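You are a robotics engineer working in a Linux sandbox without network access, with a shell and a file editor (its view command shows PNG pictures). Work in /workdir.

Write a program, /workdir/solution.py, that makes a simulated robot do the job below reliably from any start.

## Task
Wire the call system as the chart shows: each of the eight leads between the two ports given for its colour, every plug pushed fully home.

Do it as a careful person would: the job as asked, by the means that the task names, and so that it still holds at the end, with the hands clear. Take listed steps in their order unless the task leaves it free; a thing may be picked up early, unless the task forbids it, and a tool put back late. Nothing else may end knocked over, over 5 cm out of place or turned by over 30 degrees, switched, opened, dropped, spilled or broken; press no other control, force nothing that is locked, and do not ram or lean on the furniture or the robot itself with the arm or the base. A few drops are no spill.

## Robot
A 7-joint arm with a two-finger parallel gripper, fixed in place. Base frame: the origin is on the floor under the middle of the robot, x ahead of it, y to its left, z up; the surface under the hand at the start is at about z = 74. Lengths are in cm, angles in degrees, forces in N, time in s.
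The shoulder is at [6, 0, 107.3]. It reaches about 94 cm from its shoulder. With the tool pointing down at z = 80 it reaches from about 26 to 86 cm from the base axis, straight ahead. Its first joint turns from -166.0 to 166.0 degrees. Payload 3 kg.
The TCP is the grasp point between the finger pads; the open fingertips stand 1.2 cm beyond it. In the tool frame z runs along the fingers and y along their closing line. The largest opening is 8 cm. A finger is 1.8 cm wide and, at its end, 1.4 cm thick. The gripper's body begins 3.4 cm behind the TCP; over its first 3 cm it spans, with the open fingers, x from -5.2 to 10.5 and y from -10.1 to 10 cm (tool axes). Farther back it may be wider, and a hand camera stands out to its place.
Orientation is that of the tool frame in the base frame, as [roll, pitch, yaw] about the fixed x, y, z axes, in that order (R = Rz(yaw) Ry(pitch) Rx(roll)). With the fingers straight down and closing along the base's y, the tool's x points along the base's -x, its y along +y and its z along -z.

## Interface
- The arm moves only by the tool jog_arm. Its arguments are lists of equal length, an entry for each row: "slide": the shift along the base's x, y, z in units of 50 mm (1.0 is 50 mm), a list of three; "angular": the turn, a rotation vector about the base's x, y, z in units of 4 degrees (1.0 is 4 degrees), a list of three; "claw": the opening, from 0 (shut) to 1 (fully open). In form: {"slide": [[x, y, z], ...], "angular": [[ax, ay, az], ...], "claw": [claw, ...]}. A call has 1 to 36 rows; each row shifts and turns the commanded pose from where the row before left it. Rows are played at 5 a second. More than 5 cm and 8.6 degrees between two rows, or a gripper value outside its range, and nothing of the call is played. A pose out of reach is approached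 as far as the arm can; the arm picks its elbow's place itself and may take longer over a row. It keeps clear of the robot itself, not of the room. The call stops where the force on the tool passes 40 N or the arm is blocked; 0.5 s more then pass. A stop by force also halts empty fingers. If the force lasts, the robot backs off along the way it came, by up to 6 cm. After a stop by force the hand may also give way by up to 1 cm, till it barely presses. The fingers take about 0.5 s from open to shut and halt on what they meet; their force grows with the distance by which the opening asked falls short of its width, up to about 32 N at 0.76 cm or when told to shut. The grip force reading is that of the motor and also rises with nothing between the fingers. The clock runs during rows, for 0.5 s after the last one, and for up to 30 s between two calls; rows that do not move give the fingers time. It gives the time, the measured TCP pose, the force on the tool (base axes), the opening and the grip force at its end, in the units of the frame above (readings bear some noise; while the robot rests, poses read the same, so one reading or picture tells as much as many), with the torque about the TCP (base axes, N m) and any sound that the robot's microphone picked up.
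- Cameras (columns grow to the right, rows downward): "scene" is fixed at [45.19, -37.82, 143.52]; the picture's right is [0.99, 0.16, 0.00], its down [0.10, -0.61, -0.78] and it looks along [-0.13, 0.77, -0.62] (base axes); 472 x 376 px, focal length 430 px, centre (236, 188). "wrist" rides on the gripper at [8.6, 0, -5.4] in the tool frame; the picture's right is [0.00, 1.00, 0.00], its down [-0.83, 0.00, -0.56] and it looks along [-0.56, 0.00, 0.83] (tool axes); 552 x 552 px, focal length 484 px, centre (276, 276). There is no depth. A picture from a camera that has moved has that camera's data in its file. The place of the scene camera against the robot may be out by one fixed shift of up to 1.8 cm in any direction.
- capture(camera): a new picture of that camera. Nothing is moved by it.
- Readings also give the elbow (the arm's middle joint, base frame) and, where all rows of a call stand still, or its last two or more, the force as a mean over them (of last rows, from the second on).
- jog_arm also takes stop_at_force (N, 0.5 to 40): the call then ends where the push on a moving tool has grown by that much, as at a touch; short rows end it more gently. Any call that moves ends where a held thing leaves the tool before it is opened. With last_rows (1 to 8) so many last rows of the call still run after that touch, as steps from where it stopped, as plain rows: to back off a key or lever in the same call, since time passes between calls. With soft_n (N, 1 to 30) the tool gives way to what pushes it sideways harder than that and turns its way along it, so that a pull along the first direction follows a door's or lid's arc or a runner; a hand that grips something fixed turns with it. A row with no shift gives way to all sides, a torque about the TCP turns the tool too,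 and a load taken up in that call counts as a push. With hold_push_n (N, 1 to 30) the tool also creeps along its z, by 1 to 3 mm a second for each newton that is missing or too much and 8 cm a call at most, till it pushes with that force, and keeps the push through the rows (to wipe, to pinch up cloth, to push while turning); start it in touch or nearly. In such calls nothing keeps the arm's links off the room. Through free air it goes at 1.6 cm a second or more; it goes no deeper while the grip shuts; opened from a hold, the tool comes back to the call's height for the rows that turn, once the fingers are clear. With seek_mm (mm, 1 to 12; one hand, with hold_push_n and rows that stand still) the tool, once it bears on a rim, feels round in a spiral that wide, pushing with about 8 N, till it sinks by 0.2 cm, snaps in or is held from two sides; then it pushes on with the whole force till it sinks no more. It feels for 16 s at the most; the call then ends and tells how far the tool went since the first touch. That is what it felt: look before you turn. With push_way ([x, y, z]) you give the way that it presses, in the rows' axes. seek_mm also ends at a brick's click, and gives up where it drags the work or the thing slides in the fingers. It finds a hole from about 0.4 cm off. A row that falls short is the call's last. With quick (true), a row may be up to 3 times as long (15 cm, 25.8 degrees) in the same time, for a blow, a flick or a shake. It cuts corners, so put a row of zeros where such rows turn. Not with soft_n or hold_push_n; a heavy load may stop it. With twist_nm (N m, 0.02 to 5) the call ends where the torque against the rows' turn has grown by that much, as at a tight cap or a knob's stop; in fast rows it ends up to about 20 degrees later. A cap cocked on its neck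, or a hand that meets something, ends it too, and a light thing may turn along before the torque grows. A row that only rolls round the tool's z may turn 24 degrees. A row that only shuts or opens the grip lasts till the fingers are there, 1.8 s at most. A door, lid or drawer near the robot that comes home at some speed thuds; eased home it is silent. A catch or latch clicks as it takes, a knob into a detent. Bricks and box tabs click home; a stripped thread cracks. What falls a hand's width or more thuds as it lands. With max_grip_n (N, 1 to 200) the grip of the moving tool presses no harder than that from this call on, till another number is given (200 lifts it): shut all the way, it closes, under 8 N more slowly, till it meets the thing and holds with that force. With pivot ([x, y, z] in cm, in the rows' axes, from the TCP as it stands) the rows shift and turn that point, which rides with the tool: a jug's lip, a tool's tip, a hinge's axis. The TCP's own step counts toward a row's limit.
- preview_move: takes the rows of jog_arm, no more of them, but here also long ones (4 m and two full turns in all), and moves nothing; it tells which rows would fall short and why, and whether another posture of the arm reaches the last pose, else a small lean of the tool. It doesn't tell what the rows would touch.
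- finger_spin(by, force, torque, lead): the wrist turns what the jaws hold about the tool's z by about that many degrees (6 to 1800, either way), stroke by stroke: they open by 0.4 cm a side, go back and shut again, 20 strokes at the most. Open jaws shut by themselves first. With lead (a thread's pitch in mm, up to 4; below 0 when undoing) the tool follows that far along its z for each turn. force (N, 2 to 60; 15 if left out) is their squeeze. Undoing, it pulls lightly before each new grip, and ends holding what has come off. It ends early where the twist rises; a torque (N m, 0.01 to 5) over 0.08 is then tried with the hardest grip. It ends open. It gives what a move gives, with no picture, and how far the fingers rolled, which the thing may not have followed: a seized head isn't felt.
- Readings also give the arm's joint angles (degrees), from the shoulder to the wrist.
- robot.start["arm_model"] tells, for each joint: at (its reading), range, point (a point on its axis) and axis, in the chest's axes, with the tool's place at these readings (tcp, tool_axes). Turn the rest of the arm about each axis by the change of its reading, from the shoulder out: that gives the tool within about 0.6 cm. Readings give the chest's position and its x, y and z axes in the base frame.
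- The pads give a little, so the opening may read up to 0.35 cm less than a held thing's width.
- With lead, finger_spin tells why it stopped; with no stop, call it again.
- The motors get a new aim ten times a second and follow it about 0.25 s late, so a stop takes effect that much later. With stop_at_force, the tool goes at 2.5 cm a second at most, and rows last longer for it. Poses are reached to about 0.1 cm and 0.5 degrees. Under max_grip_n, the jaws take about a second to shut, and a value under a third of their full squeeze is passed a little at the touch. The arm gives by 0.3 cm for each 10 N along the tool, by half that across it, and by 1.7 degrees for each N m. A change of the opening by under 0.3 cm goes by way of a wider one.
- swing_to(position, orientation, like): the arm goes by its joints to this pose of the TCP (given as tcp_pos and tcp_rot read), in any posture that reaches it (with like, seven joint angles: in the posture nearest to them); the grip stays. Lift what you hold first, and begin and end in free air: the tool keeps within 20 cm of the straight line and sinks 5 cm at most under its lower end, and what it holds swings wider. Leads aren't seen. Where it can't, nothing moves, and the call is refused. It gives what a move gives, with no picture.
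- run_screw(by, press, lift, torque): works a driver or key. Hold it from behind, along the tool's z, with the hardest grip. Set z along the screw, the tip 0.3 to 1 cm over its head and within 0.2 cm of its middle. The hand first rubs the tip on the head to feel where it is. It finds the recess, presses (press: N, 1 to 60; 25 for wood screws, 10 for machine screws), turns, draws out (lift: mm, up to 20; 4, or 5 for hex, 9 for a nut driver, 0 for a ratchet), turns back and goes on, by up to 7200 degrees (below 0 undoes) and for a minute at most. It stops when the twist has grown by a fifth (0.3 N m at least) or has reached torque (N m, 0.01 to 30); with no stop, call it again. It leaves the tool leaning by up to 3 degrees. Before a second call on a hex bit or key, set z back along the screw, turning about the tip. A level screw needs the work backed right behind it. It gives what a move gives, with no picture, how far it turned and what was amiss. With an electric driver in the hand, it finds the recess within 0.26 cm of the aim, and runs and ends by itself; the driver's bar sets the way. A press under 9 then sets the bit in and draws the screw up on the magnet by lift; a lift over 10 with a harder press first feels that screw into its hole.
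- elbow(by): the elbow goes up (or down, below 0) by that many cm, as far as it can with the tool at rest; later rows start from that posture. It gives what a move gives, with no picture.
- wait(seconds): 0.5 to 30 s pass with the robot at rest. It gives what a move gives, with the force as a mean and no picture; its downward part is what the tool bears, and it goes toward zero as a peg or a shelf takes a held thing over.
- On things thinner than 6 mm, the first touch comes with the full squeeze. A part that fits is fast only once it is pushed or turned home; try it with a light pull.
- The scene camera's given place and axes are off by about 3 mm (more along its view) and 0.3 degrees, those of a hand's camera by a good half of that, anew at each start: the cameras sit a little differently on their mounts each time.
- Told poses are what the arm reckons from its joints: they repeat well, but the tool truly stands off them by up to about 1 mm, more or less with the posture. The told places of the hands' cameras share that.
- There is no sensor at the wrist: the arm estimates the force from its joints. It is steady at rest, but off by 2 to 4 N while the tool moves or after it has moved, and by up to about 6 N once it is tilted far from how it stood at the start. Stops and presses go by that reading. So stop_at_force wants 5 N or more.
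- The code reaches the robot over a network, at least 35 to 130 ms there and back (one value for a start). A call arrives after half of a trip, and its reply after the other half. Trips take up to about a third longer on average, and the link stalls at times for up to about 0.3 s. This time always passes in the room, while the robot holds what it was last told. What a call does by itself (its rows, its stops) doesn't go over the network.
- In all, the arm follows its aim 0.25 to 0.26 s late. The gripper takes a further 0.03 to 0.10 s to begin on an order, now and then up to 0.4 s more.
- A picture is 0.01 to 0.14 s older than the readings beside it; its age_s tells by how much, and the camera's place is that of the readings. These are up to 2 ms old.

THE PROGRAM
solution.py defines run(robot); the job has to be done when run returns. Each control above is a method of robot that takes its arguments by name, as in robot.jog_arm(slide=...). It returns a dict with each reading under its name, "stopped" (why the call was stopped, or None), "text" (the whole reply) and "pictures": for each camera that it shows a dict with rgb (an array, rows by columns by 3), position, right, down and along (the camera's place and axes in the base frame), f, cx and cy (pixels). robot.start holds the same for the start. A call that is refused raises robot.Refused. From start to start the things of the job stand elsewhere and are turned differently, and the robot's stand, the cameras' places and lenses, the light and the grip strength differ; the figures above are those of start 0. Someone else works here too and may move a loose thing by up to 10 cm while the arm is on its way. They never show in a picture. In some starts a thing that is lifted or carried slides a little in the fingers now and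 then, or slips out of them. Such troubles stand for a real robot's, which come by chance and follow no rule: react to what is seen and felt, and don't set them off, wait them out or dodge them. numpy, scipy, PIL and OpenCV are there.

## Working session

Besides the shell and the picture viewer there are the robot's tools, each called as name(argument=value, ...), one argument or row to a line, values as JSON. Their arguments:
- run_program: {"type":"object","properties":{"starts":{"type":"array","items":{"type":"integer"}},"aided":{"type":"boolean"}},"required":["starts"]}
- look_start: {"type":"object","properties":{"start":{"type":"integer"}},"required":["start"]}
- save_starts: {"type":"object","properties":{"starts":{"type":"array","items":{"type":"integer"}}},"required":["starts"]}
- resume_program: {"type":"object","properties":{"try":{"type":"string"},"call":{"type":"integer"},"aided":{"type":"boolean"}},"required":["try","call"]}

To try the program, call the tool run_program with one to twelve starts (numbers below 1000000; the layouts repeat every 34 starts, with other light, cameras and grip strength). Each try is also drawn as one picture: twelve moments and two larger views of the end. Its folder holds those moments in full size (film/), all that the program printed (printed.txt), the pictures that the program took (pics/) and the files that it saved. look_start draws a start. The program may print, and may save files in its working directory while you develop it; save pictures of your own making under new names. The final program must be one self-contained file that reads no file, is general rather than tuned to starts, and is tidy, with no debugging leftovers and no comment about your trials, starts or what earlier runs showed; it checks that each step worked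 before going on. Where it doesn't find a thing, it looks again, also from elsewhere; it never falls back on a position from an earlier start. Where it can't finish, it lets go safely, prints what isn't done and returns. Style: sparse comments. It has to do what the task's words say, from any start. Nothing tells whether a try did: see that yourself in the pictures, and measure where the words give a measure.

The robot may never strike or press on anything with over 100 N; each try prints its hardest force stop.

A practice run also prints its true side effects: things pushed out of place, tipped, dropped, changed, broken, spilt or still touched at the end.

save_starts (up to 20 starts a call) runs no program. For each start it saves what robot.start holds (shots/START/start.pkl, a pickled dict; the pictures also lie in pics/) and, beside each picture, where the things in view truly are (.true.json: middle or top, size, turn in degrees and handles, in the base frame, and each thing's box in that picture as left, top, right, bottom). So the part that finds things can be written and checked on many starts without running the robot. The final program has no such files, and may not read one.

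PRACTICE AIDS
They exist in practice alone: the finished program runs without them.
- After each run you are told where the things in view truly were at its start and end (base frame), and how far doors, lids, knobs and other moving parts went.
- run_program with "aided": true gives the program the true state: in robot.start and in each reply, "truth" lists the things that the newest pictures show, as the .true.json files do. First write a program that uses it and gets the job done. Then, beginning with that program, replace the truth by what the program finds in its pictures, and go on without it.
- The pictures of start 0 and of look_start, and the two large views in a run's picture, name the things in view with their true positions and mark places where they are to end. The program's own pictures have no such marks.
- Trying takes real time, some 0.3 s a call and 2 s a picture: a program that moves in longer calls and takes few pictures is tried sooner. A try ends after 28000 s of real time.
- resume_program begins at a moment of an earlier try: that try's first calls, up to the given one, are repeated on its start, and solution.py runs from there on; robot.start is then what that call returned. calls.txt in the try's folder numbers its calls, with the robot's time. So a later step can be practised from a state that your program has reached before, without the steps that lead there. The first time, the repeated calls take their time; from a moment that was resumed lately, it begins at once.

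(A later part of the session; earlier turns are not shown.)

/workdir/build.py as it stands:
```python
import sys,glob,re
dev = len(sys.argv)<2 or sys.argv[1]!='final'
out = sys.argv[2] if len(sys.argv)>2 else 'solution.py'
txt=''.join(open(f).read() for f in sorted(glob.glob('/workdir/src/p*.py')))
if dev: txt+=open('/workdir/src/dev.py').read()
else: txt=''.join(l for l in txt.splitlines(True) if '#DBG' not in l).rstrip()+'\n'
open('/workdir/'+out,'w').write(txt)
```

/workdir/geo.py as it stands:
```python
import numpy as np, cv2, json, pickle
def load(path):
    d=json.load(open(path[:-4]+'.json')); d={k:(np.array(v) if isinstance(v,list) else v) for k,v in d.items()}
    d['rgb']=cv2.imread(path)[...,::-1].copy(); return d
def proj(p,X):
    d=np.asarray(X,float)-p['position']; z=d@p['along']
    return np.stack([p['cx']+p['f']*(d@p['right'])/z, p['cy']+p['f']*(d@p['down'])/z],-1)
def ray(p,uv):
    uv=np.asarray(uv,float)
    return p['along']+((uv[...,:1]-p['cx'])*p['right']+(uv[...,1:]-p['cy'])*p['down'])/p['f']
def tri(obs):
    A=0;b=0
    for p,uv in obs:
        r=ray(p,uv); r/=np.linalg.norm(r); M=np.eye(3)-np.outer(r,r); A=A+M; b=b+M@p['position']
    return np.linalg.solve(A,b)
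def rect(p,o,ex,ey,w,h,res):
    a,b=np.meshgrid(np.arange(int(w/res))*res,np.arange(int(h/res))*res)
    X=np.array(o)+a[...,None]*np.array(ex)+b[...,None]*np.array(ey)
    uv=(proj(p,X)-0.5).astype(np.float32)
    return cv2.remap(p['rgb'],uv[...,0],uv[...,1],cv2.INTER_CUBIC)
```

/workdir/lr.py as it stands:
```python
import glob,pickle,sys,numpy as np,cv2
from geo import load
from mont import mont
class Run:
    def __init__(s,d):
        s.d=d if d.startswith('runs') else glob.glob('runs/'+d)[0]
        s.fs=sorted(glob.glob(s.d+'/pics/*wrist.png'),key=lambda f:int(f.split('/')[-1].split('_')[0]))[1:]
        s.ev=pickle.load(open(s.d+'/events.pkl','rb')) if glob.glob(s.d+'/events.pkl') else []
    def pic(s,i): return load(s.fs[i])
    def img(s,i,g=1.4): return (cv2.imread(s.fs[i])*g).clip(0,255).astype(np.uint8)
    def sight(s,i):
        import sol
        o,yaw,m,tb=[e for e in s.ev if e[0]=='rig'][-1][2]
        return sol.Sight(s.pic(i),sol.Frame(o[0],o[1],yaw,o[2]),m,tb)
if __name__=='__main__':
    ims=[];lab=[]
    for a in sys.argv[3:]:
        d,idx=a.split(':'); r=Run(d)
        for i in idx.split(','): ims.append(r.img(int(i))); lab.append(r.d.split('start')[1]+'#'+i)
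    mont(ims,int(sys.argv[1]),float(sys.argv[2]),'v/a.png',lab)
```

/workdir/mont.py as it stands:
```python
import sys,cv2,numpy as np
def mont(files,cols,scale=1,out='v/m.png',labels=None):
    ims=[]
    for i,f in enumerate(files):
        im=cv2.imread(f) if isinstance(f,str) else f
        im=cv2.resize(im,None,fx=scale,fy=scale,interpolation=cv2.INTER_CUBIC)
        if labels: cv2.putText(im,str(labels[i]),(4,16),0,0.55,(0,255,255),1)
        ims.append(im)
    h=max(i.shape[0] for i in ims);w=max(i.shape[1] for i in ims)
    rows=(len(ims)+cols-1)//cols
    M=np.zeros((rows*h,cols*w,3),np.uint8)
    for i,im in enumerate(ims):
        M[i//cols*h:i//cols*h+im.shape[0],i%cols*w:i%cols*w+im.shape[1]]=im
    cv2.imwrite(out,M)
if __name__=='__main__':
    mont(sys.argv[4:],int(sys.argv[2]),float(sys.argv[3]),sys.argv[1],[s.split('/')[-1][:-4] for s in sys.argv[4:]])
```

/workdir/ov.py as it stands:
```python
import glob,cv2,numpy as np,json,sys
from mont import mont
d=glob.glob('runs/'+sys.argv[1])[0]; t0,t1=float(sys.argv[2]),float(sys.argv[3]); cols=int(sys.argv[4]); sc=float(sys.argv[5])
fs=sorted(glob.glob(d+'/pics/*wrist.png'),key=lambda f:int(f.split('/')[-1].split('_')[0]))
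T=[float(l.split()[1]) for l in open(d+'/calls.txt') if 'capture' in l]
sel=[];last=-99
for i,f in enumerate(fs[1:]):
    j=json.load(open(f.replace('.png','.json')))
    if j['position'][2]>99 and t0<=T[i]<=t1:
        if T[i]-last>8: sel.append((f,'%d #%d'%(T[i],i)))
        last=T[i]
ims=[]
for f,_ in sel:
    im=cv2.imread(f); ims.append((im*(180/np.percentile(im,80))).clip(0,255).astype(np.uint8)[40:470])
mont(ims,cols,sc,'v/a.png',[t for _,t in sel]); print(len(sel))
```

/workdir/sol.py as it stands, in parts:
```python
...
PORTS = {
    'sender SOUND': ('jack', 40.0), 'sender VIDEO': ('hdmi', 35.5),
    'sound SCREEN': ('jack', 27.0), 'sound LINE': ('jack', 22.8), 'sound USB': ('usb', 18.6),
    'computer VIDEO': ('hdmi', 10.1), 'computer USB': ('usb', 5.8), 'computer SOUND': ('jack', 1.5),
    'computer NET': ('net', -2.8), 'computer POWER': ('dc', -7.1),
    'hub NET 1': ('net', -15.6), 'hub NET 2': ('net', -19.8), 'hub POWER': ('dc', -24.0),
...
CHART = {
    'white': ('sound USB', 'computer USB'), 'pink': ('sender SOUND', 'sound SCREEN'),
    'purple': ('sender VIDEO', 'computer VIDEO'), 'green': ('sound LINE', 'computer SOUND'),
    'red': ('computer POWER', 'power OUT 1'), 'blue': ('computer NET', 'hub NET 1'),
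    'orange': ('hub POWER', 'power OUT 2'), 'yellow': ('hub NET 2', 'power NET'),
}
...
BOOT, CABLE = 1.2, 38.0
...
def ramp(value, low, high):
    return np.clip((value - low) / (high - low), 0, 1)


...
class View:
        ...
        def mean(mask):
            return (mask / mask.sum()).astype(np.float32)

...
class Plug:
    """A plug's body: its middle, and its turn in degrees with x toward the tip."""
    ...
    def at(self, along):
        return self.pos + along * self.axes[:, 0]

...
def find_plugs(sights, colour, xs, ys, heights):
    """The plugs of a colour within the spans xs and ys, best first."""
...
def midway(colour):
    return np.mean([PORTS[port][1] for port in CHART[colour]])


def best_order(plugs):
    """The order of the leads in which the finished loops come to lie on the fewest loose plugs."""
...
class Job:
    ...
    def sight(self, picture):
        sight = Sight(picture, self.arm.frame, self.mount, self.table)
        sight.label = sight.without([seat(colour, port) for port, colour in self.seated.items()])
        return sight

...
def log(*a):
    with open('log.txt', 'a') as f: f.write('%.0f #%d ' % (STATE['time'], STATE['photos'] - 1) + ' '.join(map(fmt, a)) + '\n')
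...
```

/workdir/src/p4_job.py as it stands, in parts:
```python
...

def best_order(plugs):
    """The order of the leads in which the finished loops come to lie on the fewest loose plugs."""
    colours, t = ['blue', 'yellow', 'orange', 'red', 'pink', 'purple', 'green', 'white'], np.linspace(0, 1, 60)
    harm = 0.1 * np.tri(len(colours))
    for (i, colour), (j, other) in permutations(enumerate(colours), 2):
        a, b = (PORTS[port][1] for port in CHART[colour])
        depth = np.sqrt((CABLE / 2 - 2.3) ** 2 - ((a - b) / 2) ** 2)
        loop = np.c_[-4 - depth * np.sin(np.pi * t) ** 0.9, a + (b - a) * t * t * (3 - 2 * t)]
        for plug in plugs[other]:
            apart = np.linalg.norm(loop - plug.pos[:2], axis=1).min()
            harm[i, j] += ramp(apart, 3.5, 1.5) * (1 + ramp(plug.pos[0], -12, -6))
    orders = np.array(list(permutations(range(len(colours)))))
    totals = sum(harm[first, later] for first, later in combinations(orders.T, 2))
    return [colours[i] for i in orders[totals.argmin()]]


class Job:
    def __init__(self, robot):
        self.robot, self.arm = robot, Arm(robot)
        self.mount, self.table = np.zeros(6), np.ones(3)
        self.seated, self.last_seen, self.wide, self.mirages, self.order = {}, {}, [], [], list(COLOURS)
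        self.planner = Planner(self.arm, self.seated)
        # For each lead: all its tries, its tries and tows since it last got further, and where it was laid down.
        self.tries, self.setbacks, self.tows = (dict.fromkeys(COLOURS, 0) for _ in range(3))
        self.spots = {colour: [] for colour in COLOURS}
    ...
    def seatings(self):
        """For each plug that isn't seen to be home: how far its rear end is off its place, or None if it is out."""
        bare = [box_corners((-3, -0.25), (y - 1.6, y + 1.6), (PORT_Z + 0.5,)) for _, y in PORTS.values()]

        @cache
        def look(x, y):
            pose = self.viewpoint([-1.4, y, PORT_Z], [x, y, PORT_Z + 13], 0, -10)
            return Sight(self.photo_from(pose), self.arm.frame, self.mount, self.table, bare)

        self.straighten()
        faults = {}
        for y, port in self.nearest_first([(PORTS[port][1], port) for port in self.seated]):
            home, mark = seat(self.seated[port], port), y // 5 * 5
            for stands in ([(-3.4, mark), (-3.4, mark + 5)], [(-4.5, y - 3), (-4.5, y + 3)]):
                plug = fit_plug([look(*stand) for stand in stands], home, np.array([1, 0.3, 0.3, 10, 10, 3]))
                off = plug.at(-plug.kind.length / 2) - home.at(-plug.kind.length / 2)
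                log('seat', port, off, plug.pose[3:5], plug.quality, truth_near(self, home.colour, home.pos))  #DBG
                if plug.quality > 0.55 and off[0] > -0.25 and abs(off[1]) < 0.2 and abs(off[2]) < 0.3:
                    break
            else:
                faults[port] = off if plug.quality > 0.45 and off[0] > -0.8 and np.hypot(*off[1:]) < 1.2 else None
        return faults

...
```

```bash
cd /workdir && cp -r src src_v10; python3 sl.py '048_start271' | cut -c1-260; grep -E "OUT 1|PRESS|pressed" runs/048_start203/log.txt | cut -c1-150; cat runs/048_start203/printed.txt; cat t27.py
```

```text
== runs/048_start271/log.txt ['2508', '#439']
   12 #3  order (yellow orange red blue green purple white pink)
  ok: yellow yellow orange
   189 #29 orange 1 #32(-13.7 -22.2 0.6 y26 p2 r-3) g1.96 #35p1.03@-16 -24 b3.1 #38p0.69@-23 -30 b12.1 !LIM40(-23 -30 1) TAKE0.35 spot -12 -28
   237 #40 orange 1 #43(-14.2 -24.8 0.6 y40 p-2 r0) g1.36 #46p0.38@-18 -28 b4.6 TAKE0.46 spot -20 -19
   287 #48 orange 1 #51(-19.9 -19.3 0.6 y28 p-2 r2) g1.05 #54p0.09@-23 -21 b3.1 PULL OUT power OUT 2 g0.00 TAKE1.10 !POP(-4 -36 4) LIFTED [-23.86 -31.80 13.70] spot -18 -42
  ok: orange
   441 #68 orange 1 #71(-20.9 -23.8 0.6 y50 p-0 r-1) g1.11 #74p0.24@-23 -26 b3.1 TAKE0.35 spot -23 -16
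  ok: orange red red blue blue green green purple purple white white
   1024 #132 pink 1 #135(-11.8 26.6 0.5 y44 p8 r-5) g1.80 #138(-11.3 27.1 0.6 y46 p14 r7) #141p2.04@-18 19 b10.1 #144p1.42@-18 19 b10.1
   1060 #147 pink 3 #150(-8.1 28.5 0.6 y30 p3 r7) g29.13 #153(-11.6 26.8 0.6 y44 p8 r-6) g1.53 #156p3.48@-14 24 b7.6 #159p2.27@-18 19 b14.6 #162p2.16@-14 25 b3.1 #165p1.33@-18 19 b10.6 TAKE0.00
   1128 #167 pink 1 #170(-8.5 29.1 0.6 y36 p2 r4) g10.39 #173(-10.0 30.5 0.7 y55 p2 r1) g2.78 #176p4.53@-13 25 b6.6 #179p4.18@-15 22 b10.1 #182p3.52@-12 28 b3.6 #185p1.71@-18 19 b13.6 PULL OUT sender VIDEO g0.00 TAKE1.94 !POP(-4 35 4) spot -21 35
   1217 #192 pink 1 #195(-9.5 29.0 0.7 y48 p3 r4) g7.86 #198(-10.4 30.2 0.6 y58 p2 r1) g13.37 #201p2.71@-13 25 b5.6 #204p2.70@-16 15 b16.1 #207p3.35@-13 26 b5.6 #210p1.35@-17 20 b12.1
   1262 #211 pink 1 #214(-9.5 29.0 0.7 y48 p3 r4) g8.03 #217(-10.4 30.2 0.6 y58 p2 r1) g12.71 #220p2.74@-13 25 b5.6 #223p2.63@-16 15 b16.6 #226p3.21@-13 26 b5.6 #229p1.40@-17 20 b12.1 TAKE0.35 spot -13 34
  ok: pink pink
   1432 #241 purple 1 #244(-10.0 38.3 0.8 y49 p-11 r2) g1.93 #247p0.53@-12 31 b8.6 TAKE0.35 spot -16 26 !F(-16 28 2)
   1481 #250 purple 2 #253(-12.7 34.1 1.7 y22 p-36 r131) gnone #256p0.65@-16 32 b5.6 TAKE0.37 spot -23 22 !F(-16 31 6)
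   1530 #258 purple 1 #261(-12.8 36.3 1.2 y47 p-22 r-13) g2.82 #264p0.66@-15 33 b5.1 PULL OUT computer VIDEO g0.11 TAKE1.94 !POP(-4 10 4) !F(-10 16 18) LIFTED [-9.92 16.08 17.51] spot -22 10 !POP(-21 10 18) !reach SWING !reach UNSEATED computer USB
  ok: purple
   1716 #300 purple 2 #303(-6.5 33.6 1.2 y-8 p-10 r-52) g0.19 TAKE1.10 spot -13 37
   1758 #306 purple 1 #309(-12.6 36.2 1.0 y31 p-0 r101) g1.48 #312p0.26@-16 33 b4.6 TAKE0.00
   1800 #314 purple 1 #317(-10.1 36.0 1.0 y17 p-1 r113) g3.30 #320p0.44@-13 35 b3.6 TAKE0.00
   1842 #323 purple 2 #326(-9.8 35.9 1.1 y6 p1 r105) g1.13 #329p0.48@-15 32 b7.6 TAKE0.35 spot -13 31
  ok: white
   1944 #338 purple 3 not seen close PULL OUT computer VIDEO g0.11 TAKE1.94 !POP(-4 10 4) LIFTED [-23.61 21.12 14.02] spot -18 2
   2056 #350 purple 3 #353(-12.3 23.5 0.7 y-153 p19 r89) gnone #356(-17.9 1.7 1.3 y-5 p13 r90) g0.30 TAKE1.10 spot -9 17
   2112 #359 purple 1 #362(-8.5 14.4 1.1 y-55 p-0 r7) g0.08 TAKE1.10 spot -23 15
  ok: purple
   2235 #379 purple 8 not seen close
   2248 #383 purple 1 #386(-12.5 23.9 1.5 y3 p-43 r-1) gnone #389p0.29@-18 22 b6.6 TAKE0.35 spot -19 27 !F(-22 24 5)
   2295 #391 purple 1 #394(-14.6 22.4 1.1 y-22 p-15 r-5) g0.67 TAKE-1
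   2324 #396 purple 1 #399(-7.2 24.5 1.1 y-25 p-28 r-2) g1.30 #402p1.17@-12 26 b5.6 #405p1.13@-16 20 b15.1 TAKE0.31
   2370 #407 purple 1 #410(-7.7 19.7 0.9 y-59 p-8 r-15) g3.88 #413p0.95@-9 23 b3.6 TAKE0.35 spot -19 18 !F(-14 21 2)
   2417 #415 purple 1 #418(-8.8 21.8 0.9 y-44 p-6 r-19) g0.69 TAKE1.91 insF0.71 0.09 -0.08 pushT SEATED sender VIDEO 16 !reach SWING !reach
381 #58 SEATED power OUT 1 5
1606 #283 pressed 1.43 [0.12 0.01 0.67] (1.00 -0.80 5.10)
1643 #288 pressed 2.02 [-0.03 -0.04 -0.37] (-0.40 -0.50 2.40)
1956 #362 seat power OUT 1 [-0.25 0.21 -0.03] [-4.62 3.53] 0.86 
1958 #364 seat power OUT 1 [-0.25 0.19 -0.05] [-4.42 3.07] 0.84 
1960 #365 PRESS computer POWER
1978 #368 pressed [-1.90 -7.12 4.45] (-11.20 -10.80 5.80) None
1994 #371 seat power OUT 1 [-0.25 0.20 -0.06] [-4.52 3.39] 0.84 
All eight leads are plugged in.
import sys,glob,re,numpy as np,collections
rows=[]
for pat in sys.argv[1:]:
  for f in sorted(glob.glob('runs/%s_start*/log.txt'%pat)):
    for l in open(f).read().splitlines():
        m=re.search(r' seat (.*?) \[(.*?)\] \[(.*?)\] (\S+)(.*)',l)
        if m:
            v=list(map(float,(m[2]+' '+m[3]+' '+m[4]).split())); rows.append((f.split('/')[1],l.split()[0],m[1],v,m[5]))
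np.set_printoptions(precision=2,suppress=True,linewidth=170)
by=collections.defaultdict(list)
for r in rows: by[r[2]].append(r[3])
for p,v in by.items():
    v=np.array(v); print('%-15s'%p,'x',np.percentile(v[:,0],[0,10,50,90]),'y',np.percentile(v[:,1],[5,50,95]),'z',np.percentile(v[:,2],[5,50,95]),'yaw',np.percentile(v[:,3],[5,50,95]))
for r in rows:
    v=r[3]
    if abs(v[1])>0.13 or abs(v[3])>2.2 or abs(v[2])>0.22 or v[0]<-0.16: print(r[0],r[1],r[2],v,r[4][:70])
```

```bash
cd /workdir && python3 ov.py 048_start271 380 1100 5 0.6
```

```text
15
```

View /workdir/v/a.png

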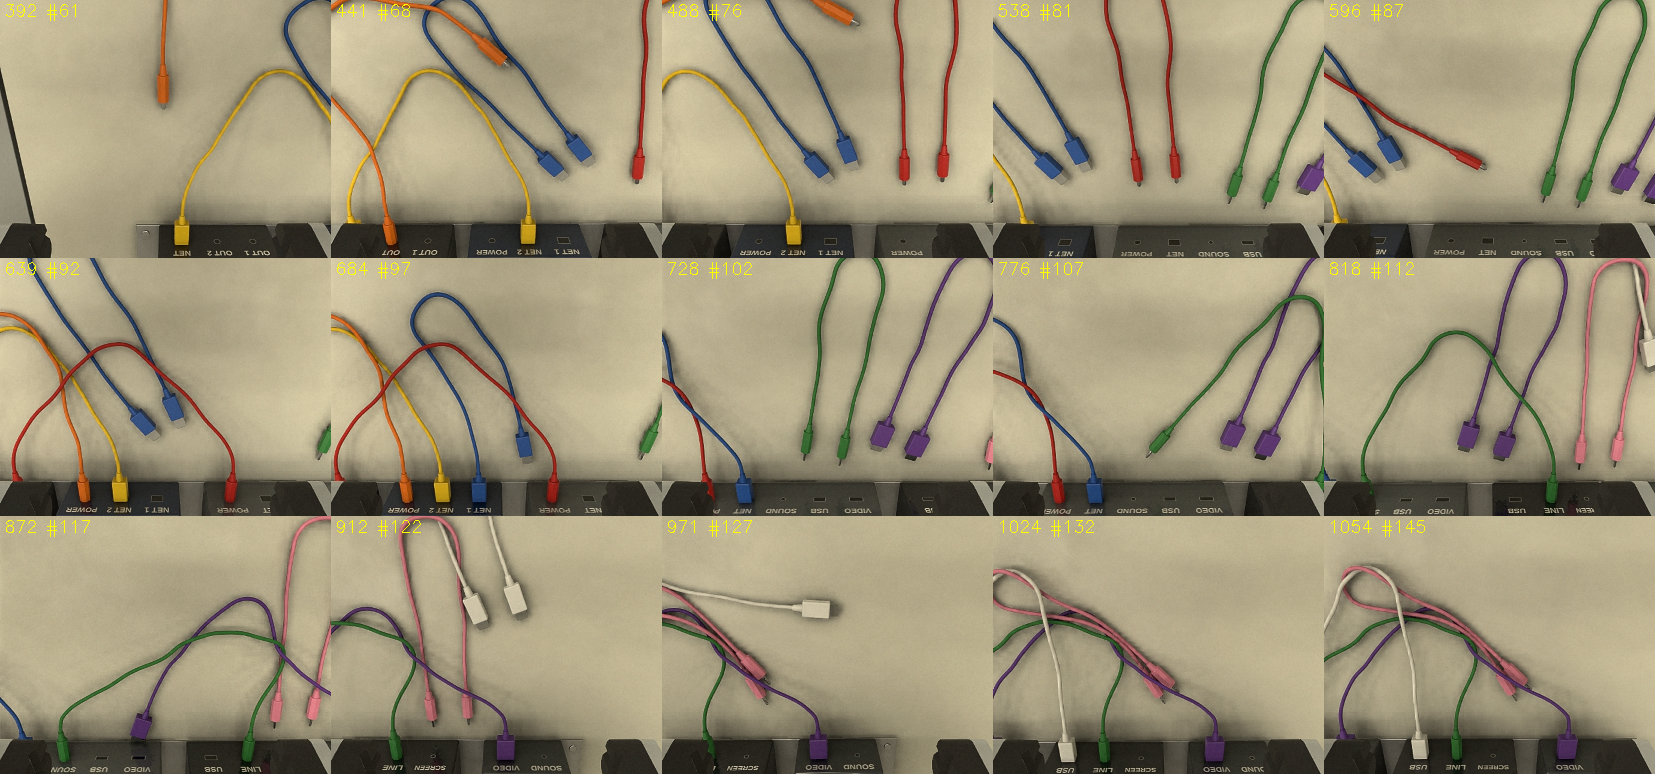

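```bash
cd /workdir && python3 t27.py 038 040 042 047 048 | awk 'NR<=16 || !/sender SOUND/' | cut -c1-130 | head -75; for f in runs/03[378]_start*/log.txt runs/04[078]_start*/log.txt; do s=${f#*start}; s=${s%%/*}; o=$(grep -m1 order $f | grep -oE "white|pink" | head -1); echo "$((s%34)) $o $(tail -1 $f | cut -d' ' -f1)"; done | sort -n | awk '{k=$1" "$2; a[k]=a[k]" "$3} END{for(k in a) print k":"a[k]}' | sort -n | paste -sd'|'
```

```text
sender SOUND    x [-0.45 -0.36 -0.02  0.06] y [-0.12 -0.04  0.03] z [-0.11  0.08  0.21] yaw [-0.4   0.61  1.82]
sender VIDEO    x [-0.16  0.01  0.08  0.14] y [-0.12 -0.03  0.08] z [-0.14  0.02  0.22] yaw [-0.76  0.35  1.7 ]
sound SCREEN    x [-0.18 -0.13 -0.05  0.02] y [-0.06 -0.01  0.03] z [-0.06  0.03  0.11] yaw [-0.49  0.02  0.59]
sound LINE      x [-0.15 -0.02  0.01  0.07] y [-0.11 -0.03  0.03] z [-0.12 -0.03  0.09] yaw [-0.26  0.21  2.29]
sound USB       x [-0.09 -0.    0.05  0.1 ] y [-0.09 -0.05  0.03] z [-0.09  0.05  0.2 ] yaw [0.26 1.03 1.75]
computer VIDEO  x [-0.14 -0.    0.05  3.84] y [-0.07  0.01  0.36] z [-0.12  0.    0.28] yaw [-3.86 -0.16  0.97]
computer USB    x [0.04 0.07 0.14 0.18] y [-0.1  -0.02  0.08] z [-0.06  0.03  0.2 ] yaw [-0.67  0.9   3.65]
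computer SOUND  x [-0.19 -0.04  0.01  0.04] y [-0.05  0.    0.05] z [-0.13 -0.03  0.07] yaw [-0.85 -0.17  0.49]
computer NET    x [0.   0.04 0.06 0.08] y [-0.08 -0.03  0.06] z [-0.1   0.01  0.12] yaw [-0.98  0.07  0.68]
computer POWER  x [-0.17 -0.05  0.    0.02] y [-0.19 -0.02  0.65] z [-0.16 -0.03  0.12] yaw [-10.86   0.18   2.85]
hub NET 1       x [-0.08  0.01  0.05  0.08] y [-0.06 -0.01  0.18] z [-0.1   0.01  0.08] yaw [-2.3   0.09  0.56]
hub NET 2       x [-0.2  -0.02  0.01  0.04] y [-0.13 -0.03  0.02] z [-0.11 -0.    0.09] yaw [-0.05  0.32  1.88]
hub POWER       x [-0.16 -0.11 -0.03  0.  ] y [-0.06  0.01  0.1 ] z [-0.12  0.01  0.13] yaw [-1.96  0.08  0.54]
power OUT 1     x [-0.25 -0.09 -0.01  0.04] y [-0.04  0.03  0.21] z [-0.09  0.01  0.15] yaw [-4.51 -0.49  0.06]
power OUT 2     x [-0.15 -0.11 -0.05  0.01] y [-0.05  0.01  0.12] z [-0.11  0.02  0.14] yaw [-1.3  -0.2   0.18]
power NET       x [-0.08 -0.01  0.03  0.06] y [-0.07  0.    0.19] z [-0.09 -0.03  0.07] yaw [-3.13 -0.07  0.35]
038_start45 929 power OUT 2 [-0.09, 0.16, -0.13, -2.14, 3.89, 0.81]  
038_start46 1280 sender VIDEO [-0.15, -1.18, -0.1, 19.77, 2.42, 0.95]  
038_start46 1283 sender VIDEO [-0.16, -1.19, -0.14, 19.99, 2.83, 0.92]  
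038_start46 1306 power OUT 1 [-0.06, 0.26, 0.05, -3.94, 0.19, 0.85]  
038_start46 1365 power OUT 1 [-0.05, 0.21, 0.14, -3.92, 0.23, 0.85]  
038_start51 874 power OUT 1 [0.07, 0.27, 0.03, -4.98, 0.58, 0.94]  
038_start52 849 computer POWER [-0.05, -0.32, -0.05, 5.58, 2.7, 0.83]  
038_start52 852 computer POWER [-0.01, -0.31, -0.01, 5.61, 2.18, 0.82]  
038_start52 860 power OUT 1 [-0.1, -0.16, 0.08, 2.61, 0.01, 0.83]  
038_start52 895 power OUT 1 [-0.08, -0.15, -0.06, 2.56, -0.09, 0.85]  
040_start56 986 power OUT 1 [-0.03, 0.15, 0.04, -3.08, 1.08, 0.84]  
040_start58 854 sound LINE [-0.02, -0.11, -0.09, 2.32, -0.51, 0.76]  
040_start58 860 computer POWER [-0.12, 0.72, 0.09, -11.66, -2.82, 0.83]  
040_start58 863 computer POWER [-0.09, 0.71, 0.07, -11.76, -2.23, 0.83]  
040_start58 867 hub NET 1 [0.01, 0.16, 0.07, -1.88, 0.68, 0.88]  
040_start58 876 power OUT 1 [3.88, 0.04, 0.26, -0.68, -6.02, 0.0]  
040_start58 1732 hub NET 1 [0.02, 0.17, 0.01, -2.13, 0.59, 0.87]  
040_start58 1735 computer POWER [-0.06, 0.7, 0.02, -11.28, -2.6, 0.84]  
040_start58 1738 computer POWER [-0.04, 0.7, 0.01, -11.44, -1.98, 0.82]  
040_start58 1745 computer VIDEO [0.0, 0.08, 0.23, -0.74, -0.45, 0.89]  
040_start58 1748 sound LINE [-0.15, -0.15, -0.06, 2.61, 3.13, 0.78]  
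040_start58 2329 hub NET 1 [0.0, 0.18, -0.02, -2.31, 0.64, 0.88]  
040_start58 2337 computer VIDEO [-0.02, 0.13, 0.19, -2.43, -0.45, 0.88]  
040_start58 2338 sound USB [0.1, -0.11, -0.04, 3.14, -4.3, 0.91]  
040_start58 2343 sound LINE [3.88, 0.02, 0.26, -0.39, -5.54, 0.0]  
040_start58 2601 sound LINE [0.03, -0.12, -0.02, 2.51, -0.02, 0.78]  
040_start58 2605 computer VIDEO [-0.05, 0.22, 0.02, -3.75, 1.05, 0.89]  
040_start58 2607 computer VIDEO [-0.0, 0.23, 0.05, -3.94, 1.41, 0.9]  
040_start58 2611 computer SOUND [-0.18, 0.05, -0.02, -0.5, 3.16, 0.83]  
040_start58 2614 computer POWER [-0.01, 0.64, 0.02, -10.96, 0.26, 0.8]  
040_start58 2617 computer POWER [0.02, 0.65, 0.05, -10.66, -1.68, 0.8]  
040_start58 2620 hub NET 1 [0.02, 0.17, 0.03, -2.18, 0.18, 0.88]  
040_start58 2628 power OUT 1 [3.84, 0.09, 0.32, -1.57, -7.85, 0.0]  
040_start58 2871 hub NET 1 [-0.08, 0.23, 0.08, -3.3, -0.31, 0.88]  
040_start58 2874 hub NET 1 [-0.03, 0.2, 0.05, -3.61, 0.28, 0.87]  
040_start58 2877 computer POWER [-0.02, 0.25, -0.03, -3.83, -1.2, 0.77]  
040_start58 2880 computer POWER [0.01, 0.24, -0.01, -3.82, -1.52, 0.77]  
040_start58 2890 sound LINE [-0.03, -0.21, -0.04, 3.79, -1.77, 0.78]  
040_start58 2893 sound LINE [0.0, -0.22, -0.06, 3.72, -1.31, 0.79]  
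040_start58 2949 computer POWER [-0.03, 0.31, -0.03, -4.72, -0.83, 0.77]  
040_start58 2952 computer POWER [0.01, 0.28, -0.03, -4.68, -1.73, 0.78]  
040_start58 2955 hub NET 1 [-0.08, 0.22, 0.01, -3.37, -0.04, 0.88]  
040_start58 2958 hub NET 1 [-0.02, 0.22, 0.06, -3.53, 0.29, 0.87]  
040_start58 3005 computer POWER [-0.01, 0.29, 0.01, -4.7, -1.01, 0.79]  
040_start58 3008 computer POWER [0.02, 0.28, 0.02, -4.66, -1.33, 0.77]  
040_start66 874 sender VIDEO [0.11, -0.16, -0.02, 1.62, 1.02, 0.96]  
040_start66 881 computer VIDEO [0.02, 0.13, -0.09, -3.71, 1.94, 0.9]  
040_start67 3176 computer USB [0.04, -0.18, 0.19, 3.78, -5.38, 0.86]  
040_start67 3186 hub NET 2 [-0.02, -0.2, -0.12, 3.43, 3.05, 0.88]  
040_start67 3190 hub NET 2 [-0.01, -0.2, -0.07, 3.36, 2.88, 0.88]  
040_start67 3197 power NET [-0.08, 0.2, -0.08, -3.54, 1.93, 0.87]  
040_start67 3231 power NET [-0.07, 0.21, -0.06, -3.61, 1.4, 0.88]  
040_start67 3234 power NET [-0.06, 0.2, -0.06, -3.73, 2.44, 0.88]  
040_start67 3249 computer USB [0.1, -0.15, 0.32, 3.65, -5.84, 0.85]  
040_start67 3252 computer USB [0.04, -0.17, 0.26, 3.54, -5.49, 0.87]  
040_start67 3326 computer USB [0.1, -0.16, 0.24, 3.76, -5.22, 0.85]  
040_start68 955 sender VIDEO [4.02, 0.14, 0.05, -0.97, 0.62, 0.0]  
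040_start68 975 computer POWER [0.01, 0.17, -0.09, -2.9, -0.03, 0.84]  
040_start68 1174 computer POWER [0.01, 0.19, -0.05, -2.92, 0.01, 0.82]  
0 pink: 1118 1186|1 pink: 1119 1314 1488|2 white: 1165 1195 888|3 pink: 935 964 976|4 pink: 915 941|5 white: 1003 1005 1019|6 pink: 1191 1219 1362|7 pink: 1171|7 white: 1228 1300 1312 1456 1660|8 white: 834 849|9 white: 919|10 pink: 919 993|11 pink: 929|12 pink: 1368|13 white: 1181|14 white: 1085 1090|15 white: 1038|16 white: 890|17 white: 876|18 white: 909 916|19 pink: 1222 996|21 white: 1060|22 pink: 913 987|23 white: 914|24 pink: 1108 1132 1158 1814 3025 950|27 pink: 1258 945|28 pink: 854|29 pink: 989|30 white: 989|31 pink: 1151 1154|32 pink: 897|32 white: 1066 1277|33 white: 1250 1404 1764 2027 2508 3348
```

```bash
cd /workdir && python3 build.py dev sol.py && cat > t32.py <<'E'
import sol,glob,pickle,numpy as np
from lr import Run
from multiprocessing import Pool
best={}
for d in sorted(glob.glob('runs/03[0378]_*')+glob.glob('runs/04[0278]_*')):
    best[int(d.split('start')[1])%34]=d
def f(k):
    r=Run(best[k]); S=[r.sight(i) for i in range(4)]
    return k,{c:[p.pose for p in sorted(sol.find_plugs(S,c,(-34,-0.5),(-54,55),[0.6,1.5,2.4]),key=lambda p:-p.pos[1])] for c in sol.COLOURS}
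with Pool(4) as p: out=dict(p.map(f,sorted(best)))
pickle.dump(out,open('t32.pkl','wb'))
for k,v in out.items():
    b={c:np.mean([sol.Plug(c,p).at(-15)[:2] for p in v[c]],0) for c in v if v[c]}
    y={c:np.mean([p[1] for p in v[c]]) for c in b}
    print(k,' '.join('%s-%s %.0f(%.0f)'%(a[:2],c[:2],np.linalg.norm(b[a]-b[c]),abs(y[a]-sol.midway(a))) for a,c in (('white','pink'),('red','blue'),('green','red'),('purple','pink'),('green','purple')) if a in b and c in b), ''.join(c[0].upper() if c=='pink' else c[0] for c in sol.best_order({c:[sol.Plug(c,p) for p in v[c]] for c in v})))
E
python3 t32.py
```

```text
0 wh-pi 9(22) re-bl 8(17) gr-re 13(6) pu-pi 14(6) gr-pu 11(6) yorbPpgw
1 wh-pi 26(23) re-bl 7(17) gr-re 14(6) pu-pi 8(7) gr-pu 14(6) byorPgwp
2 wh-pi 12(23) re-bl 17(17) gr-re 5(6) pu-pi 27(11) gr-pu 12(6) byorgwPp
3 wh-pi 8(22) re-bl 25(17) gr-re 3(5) pu-pi 10(7) gr-pu 13(5) orbyPgpw
4 wh-pi 17(27) re-bl 5(14) gr-re 14(6) pu-pi 9(6) gr-pu 11(6) yorbPpgw
5 wh-pi 4(29) re-bl 13(16) gr-re 4(7) pu-pi 12(8) gr-pu 25(7) byorpgwP
6 wh-pi 10(23) re-bl 7(12) gr-re 14(7) pu-pi 14(9) gr-pu 19(7) byorPpgw
7 wh-pi 9(22) re-bl 9(16) gr-re 1(5) pu-pi 13(7) gr-pu 18(5) yorbpgwP
8 wh-pi 14(20) re-bl 9(9) gr-re 7(8) pu-pi 14(8) gr-pu 18(8) byorpwPg
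9 wh-pi 11(25) re-bl 6(15) gr-re 11(8) pu-pi 13(9) gr-pu 11(8) byorgwPp
10 wh-pi 9(21) re-bl 20(15) gr-re 8(8) pu-pi 21(9) gr-pu 8(8) yorbPpgw
11 wh-pi 12(22) re-bl 9(17) gr-re 10(7) pu-pi 14(7) gr-pu 15(7) obyrPgwp
12 wh-pi 23(26) re-bl 27(14) gr-re 3(5) pu-pi 10(6) gr-pu 7(5) yorbPpgw
13 wh-pi 19(24) re-bl 12(16) gr-re 19(4) pu-pi 14(1) gr-pu 13(4) yorbgwpP
14 wh-pi 17(21) re-bl 19(15) gr-re 8(5) pu-pi 19(6) gr-pu 11(5) yorbgpwP
15 wh-pi 10(27) re-bl 12(14) gr-re 21(5) pu-pi 10(3) gr-pu 8(5) byorgpwP
16 wh-pi 18(22) re-bl 13(7) gr-re 13(8) pu-pi 12(10) gr-pu 9(8) oyrbpwPg
17 wh-pi 5(26) re-bl 8(17) gr-re 15(5) pu-pi 19(6) gr-pu 6(5) yorbpgwP
18 wh-pi 7(26) re-bl 15(16) gr-re 10(8) pu-pi 17(8) gr-pu 12(8) rbyogwPp
19 wh-pi 6(22) re-bl 9(13) gr-re 6(6) pu-pi 7(6) gr-pu 25(6) yorbPgwp
20 wh-pi 13(24) re-bl 8(15) gr-re 12(6) pu-pi 13(8) gr-pu 18(6) yorbPgwp
21 wh-pi 11(21) re-bl 19(14) gr-re 14(4) pu-pi 21(10) gr-pu 7(4) yorbgwPp
22 wh-pi 10(29) re-bl 13(16) gr-re 10(5) pu-pi 9(6) gr-pu 17(5) oyrbPpgw
23 wh-pi 11(26) re-bl 11(18) gr-re 8(6) pu-pi 20(8) gr-pu 17(6) yorbgpwP
24 wh-pi 5(23) re-bl 17(16) gr-re 0(6) pu-pi 10(7) gr-pu 16(6) yorbPgwp
25 wh-pi 11(27) re-bl 8(12) gr-re 13(6) pu-pi 13(7) gr-pu 14(6) boyrpgwP
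26 wh-pi 10(22) re-bl 16(17) gr-re 9(5) pu-pi 12(6) gr-pu 8(5) yorbPpgw
27 wh-pi 19(26) re-bl 13(12) gr-re 17(6) pu-pi 3(7) gr-pu 10(6) byorPgpw
28 wh-pi 8(22) re-bl 19(9) gr-re 14(6) pu-pi 14(8) gr-pu 9(6) boyrPgwp
29 wh-pi 11(11) re-bl 7(18) gr-re 18(6) pu-pi 16(14) gr-pu 8(6) yorbPpgw
30 wh-pi 7(22) re-bl 14(15) gr-re 11(6) pu-pi 13(4) gr-pu 20(6) byorpgwP
31 wh-pi 10(23) re-bl 9(14) gr-re 17(6) pu-pi 24(8) gr-pu 7(6) yorbPpgw
32 wh-pi 19(25) re-bl 19(17) gr-re 8(6) pu-pi 7(8) gr-pu 15(6) yorbpgwP
33 wh-pi 11(22) re-bl 17(14) gr-re 16(6) pu-pi 8(7) gr-pu 11(6) yorbgpwP
```

```bash
cd /workdir && python3 - <<'E'
s=open('src/p4_job.py').read()
old=s[s.index('def best_order'):s.index('class Job:')]
new='''def best_order(plugs):
    """The order of the leads in which the finished loops come to lie on the fewest loose plugs."""
    colours, t = ['blue', 'yellow', 'orange', 'red', 'pink', 'purple', 'green', 'white'], np.linspace(0, 1, 60)
    harm = 0.1 * np.tri(len(colours))
    for (i, colour), (j, other) in permutations(enumerate(colours), 2):
        a, b = (PORTS[port][1] for port in CHART[colour])
        depth = np.sqrt((CABLE / 2 - 2.3) ** 2 - ((a - b) / 2) ** 2)
        loop = np.c_[-4 - depth * np.sin(np.pi * t) ** 0.9, a + (b - a) * t * t * (3 - 2 * t)]
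        for plug in plugs[other]:
            apart = np.linalg.norm(loop - plug.pos[:2], axis=1).min()
            harm[i, j] += ramp(apart, 3.5, 1.5) * (1 + ramp(plug.pos[0], -12, -6))
        if plugs[colour] and plugs[other]:
            # A lead with far to go drags along a loose neighbour that is hooked into it.
            y, beside = (np.mean([plug.pos[1] for plug in plugs[c]]) for c in (colour, other))
            harm[i, j] += 5 * ramp(abs(midway(colour) - y), 18, 20) * ramp(abs(beside - y), 17, 15)
    orders = np.array(list(permutations(range(len(colours)))))
    totals = sum(harm[first, later] for first, later in combinations(orders.T, 2))
    return [colours[i] for i in orders[totals.argmin()]]


'''
s=s.replace(old,new)
s=s.replace("if plug.quality > 0.55 and off[0] > -0.25 and abs(off[1]) < 0.2 and abs(off[2]) < 0.3:",
"if plug.quality > 0.55 and np.linalg.norm(np.minimum(off, [0, 9, 9]) / [0.25, 0.22, 0.34]) < 1:")
open('src/p4_job.py','w').write(s)
E
python3 build.py dev sol.py; python3 - <<'E'
import sol,pickle,numpy as np,glob,re
out=pickle.load(open('t32.pkl','rb'))
print(' '.join(str(k)+':'+''.join(c[0].upper() if c=='pink' else c[0] for c in sol.best_order({c:[sol.Plug(c,p) for p in v[c]] for c in v})) for k,v in out.items()))
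n=0
for f in sorted(glob.glob('runs/038*/log.txt')+glob.glob('runs/04[0278]*/log.txt')):
    for l in open(f):
        m=re.search(r' seat (.*?) \[(.*?)\] \[(.*?)\] (\S+)(.*)',l)
        if m:
            n+=1; off=np.array(list(map(float,m[2].split())))
            a=off[0]>-0.25 and abs(off[1])<0.2 and abs(off[2])<0.3; b=np.linalg.norm(np.minimum(off,[0,9,9])/[0.25,0.22,0.34])<1
            if a!=b and '58' not in f: print(f[5:17],m[1],off,m[3],a,b)
print(n)
E
python3 build.py dev
```

```text
0:yorbPpgw 1:byorPgwp 2:byorPpgw 3:orbyPgpw 4:yorbPpgw 5:byorPpgw 6:byorPpgw 7:yorbPpgw 8:byorPpgw 9:byorPpgw 10:yorbPpgw 11:obyrPgwp 12:yorbPpgw 13:yorbpPgw 14:yorbPgpw 15:byorPgpw 16:oyrbPpgw 17:yorbPpgw 18:rbyoPpgw 19:yorbPgwp 20:yorbPgwp 21:yorbPgpw 22:oyrbPpgw 23:yorbPgpw 24:yorbPgwp 25:boyrPpgw 26:yorbPpgw 27:byorPgpw 28:boyrPgwp 29:byoPprgw 30:byorPpgw 31:yorbPpgw 32:yorbPpgw 33:yorbPgpw
040_start67/ hub NET 2 [-0.02 -0.2  -0.12] 3.43 3.05 False True
040_start67/ hub NET 2 [-0.01 -0.2  -0.07] 3.36 2.88 False True
040_start67/ power NET [-0.08  0.2  -0.08] -3.54 1.93 False True
040_start67/ power NET [-0.06  0.2  -0.06] -3.73 2.44 False True
040_start67/ computer USB [ 0.04 -0.17  0.26] 3.54 -5.49 True False
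040_start67/ computer USB [ 0.1  -0.16  0.24] 3.76 -5.22 True False
040_start74/ sender SOUND [-0.01 -0.06  0.3 ] 1.04 -5.08 False True
040_start75/ computer POWER [-0.15  0.11 -0.25] -1.88 3.04 True False
042_start112 power OUT 1 [-0.16  0.19  0.03] -3.57 2.32 True False
042_start126 computer POWER [-0.08 -0.19 -0.16] 3.07 2.19 True False
048_start211 computer VIDEO [ 3.82 -0.04  0.32] 0.83 -7.89 False True
1338
```

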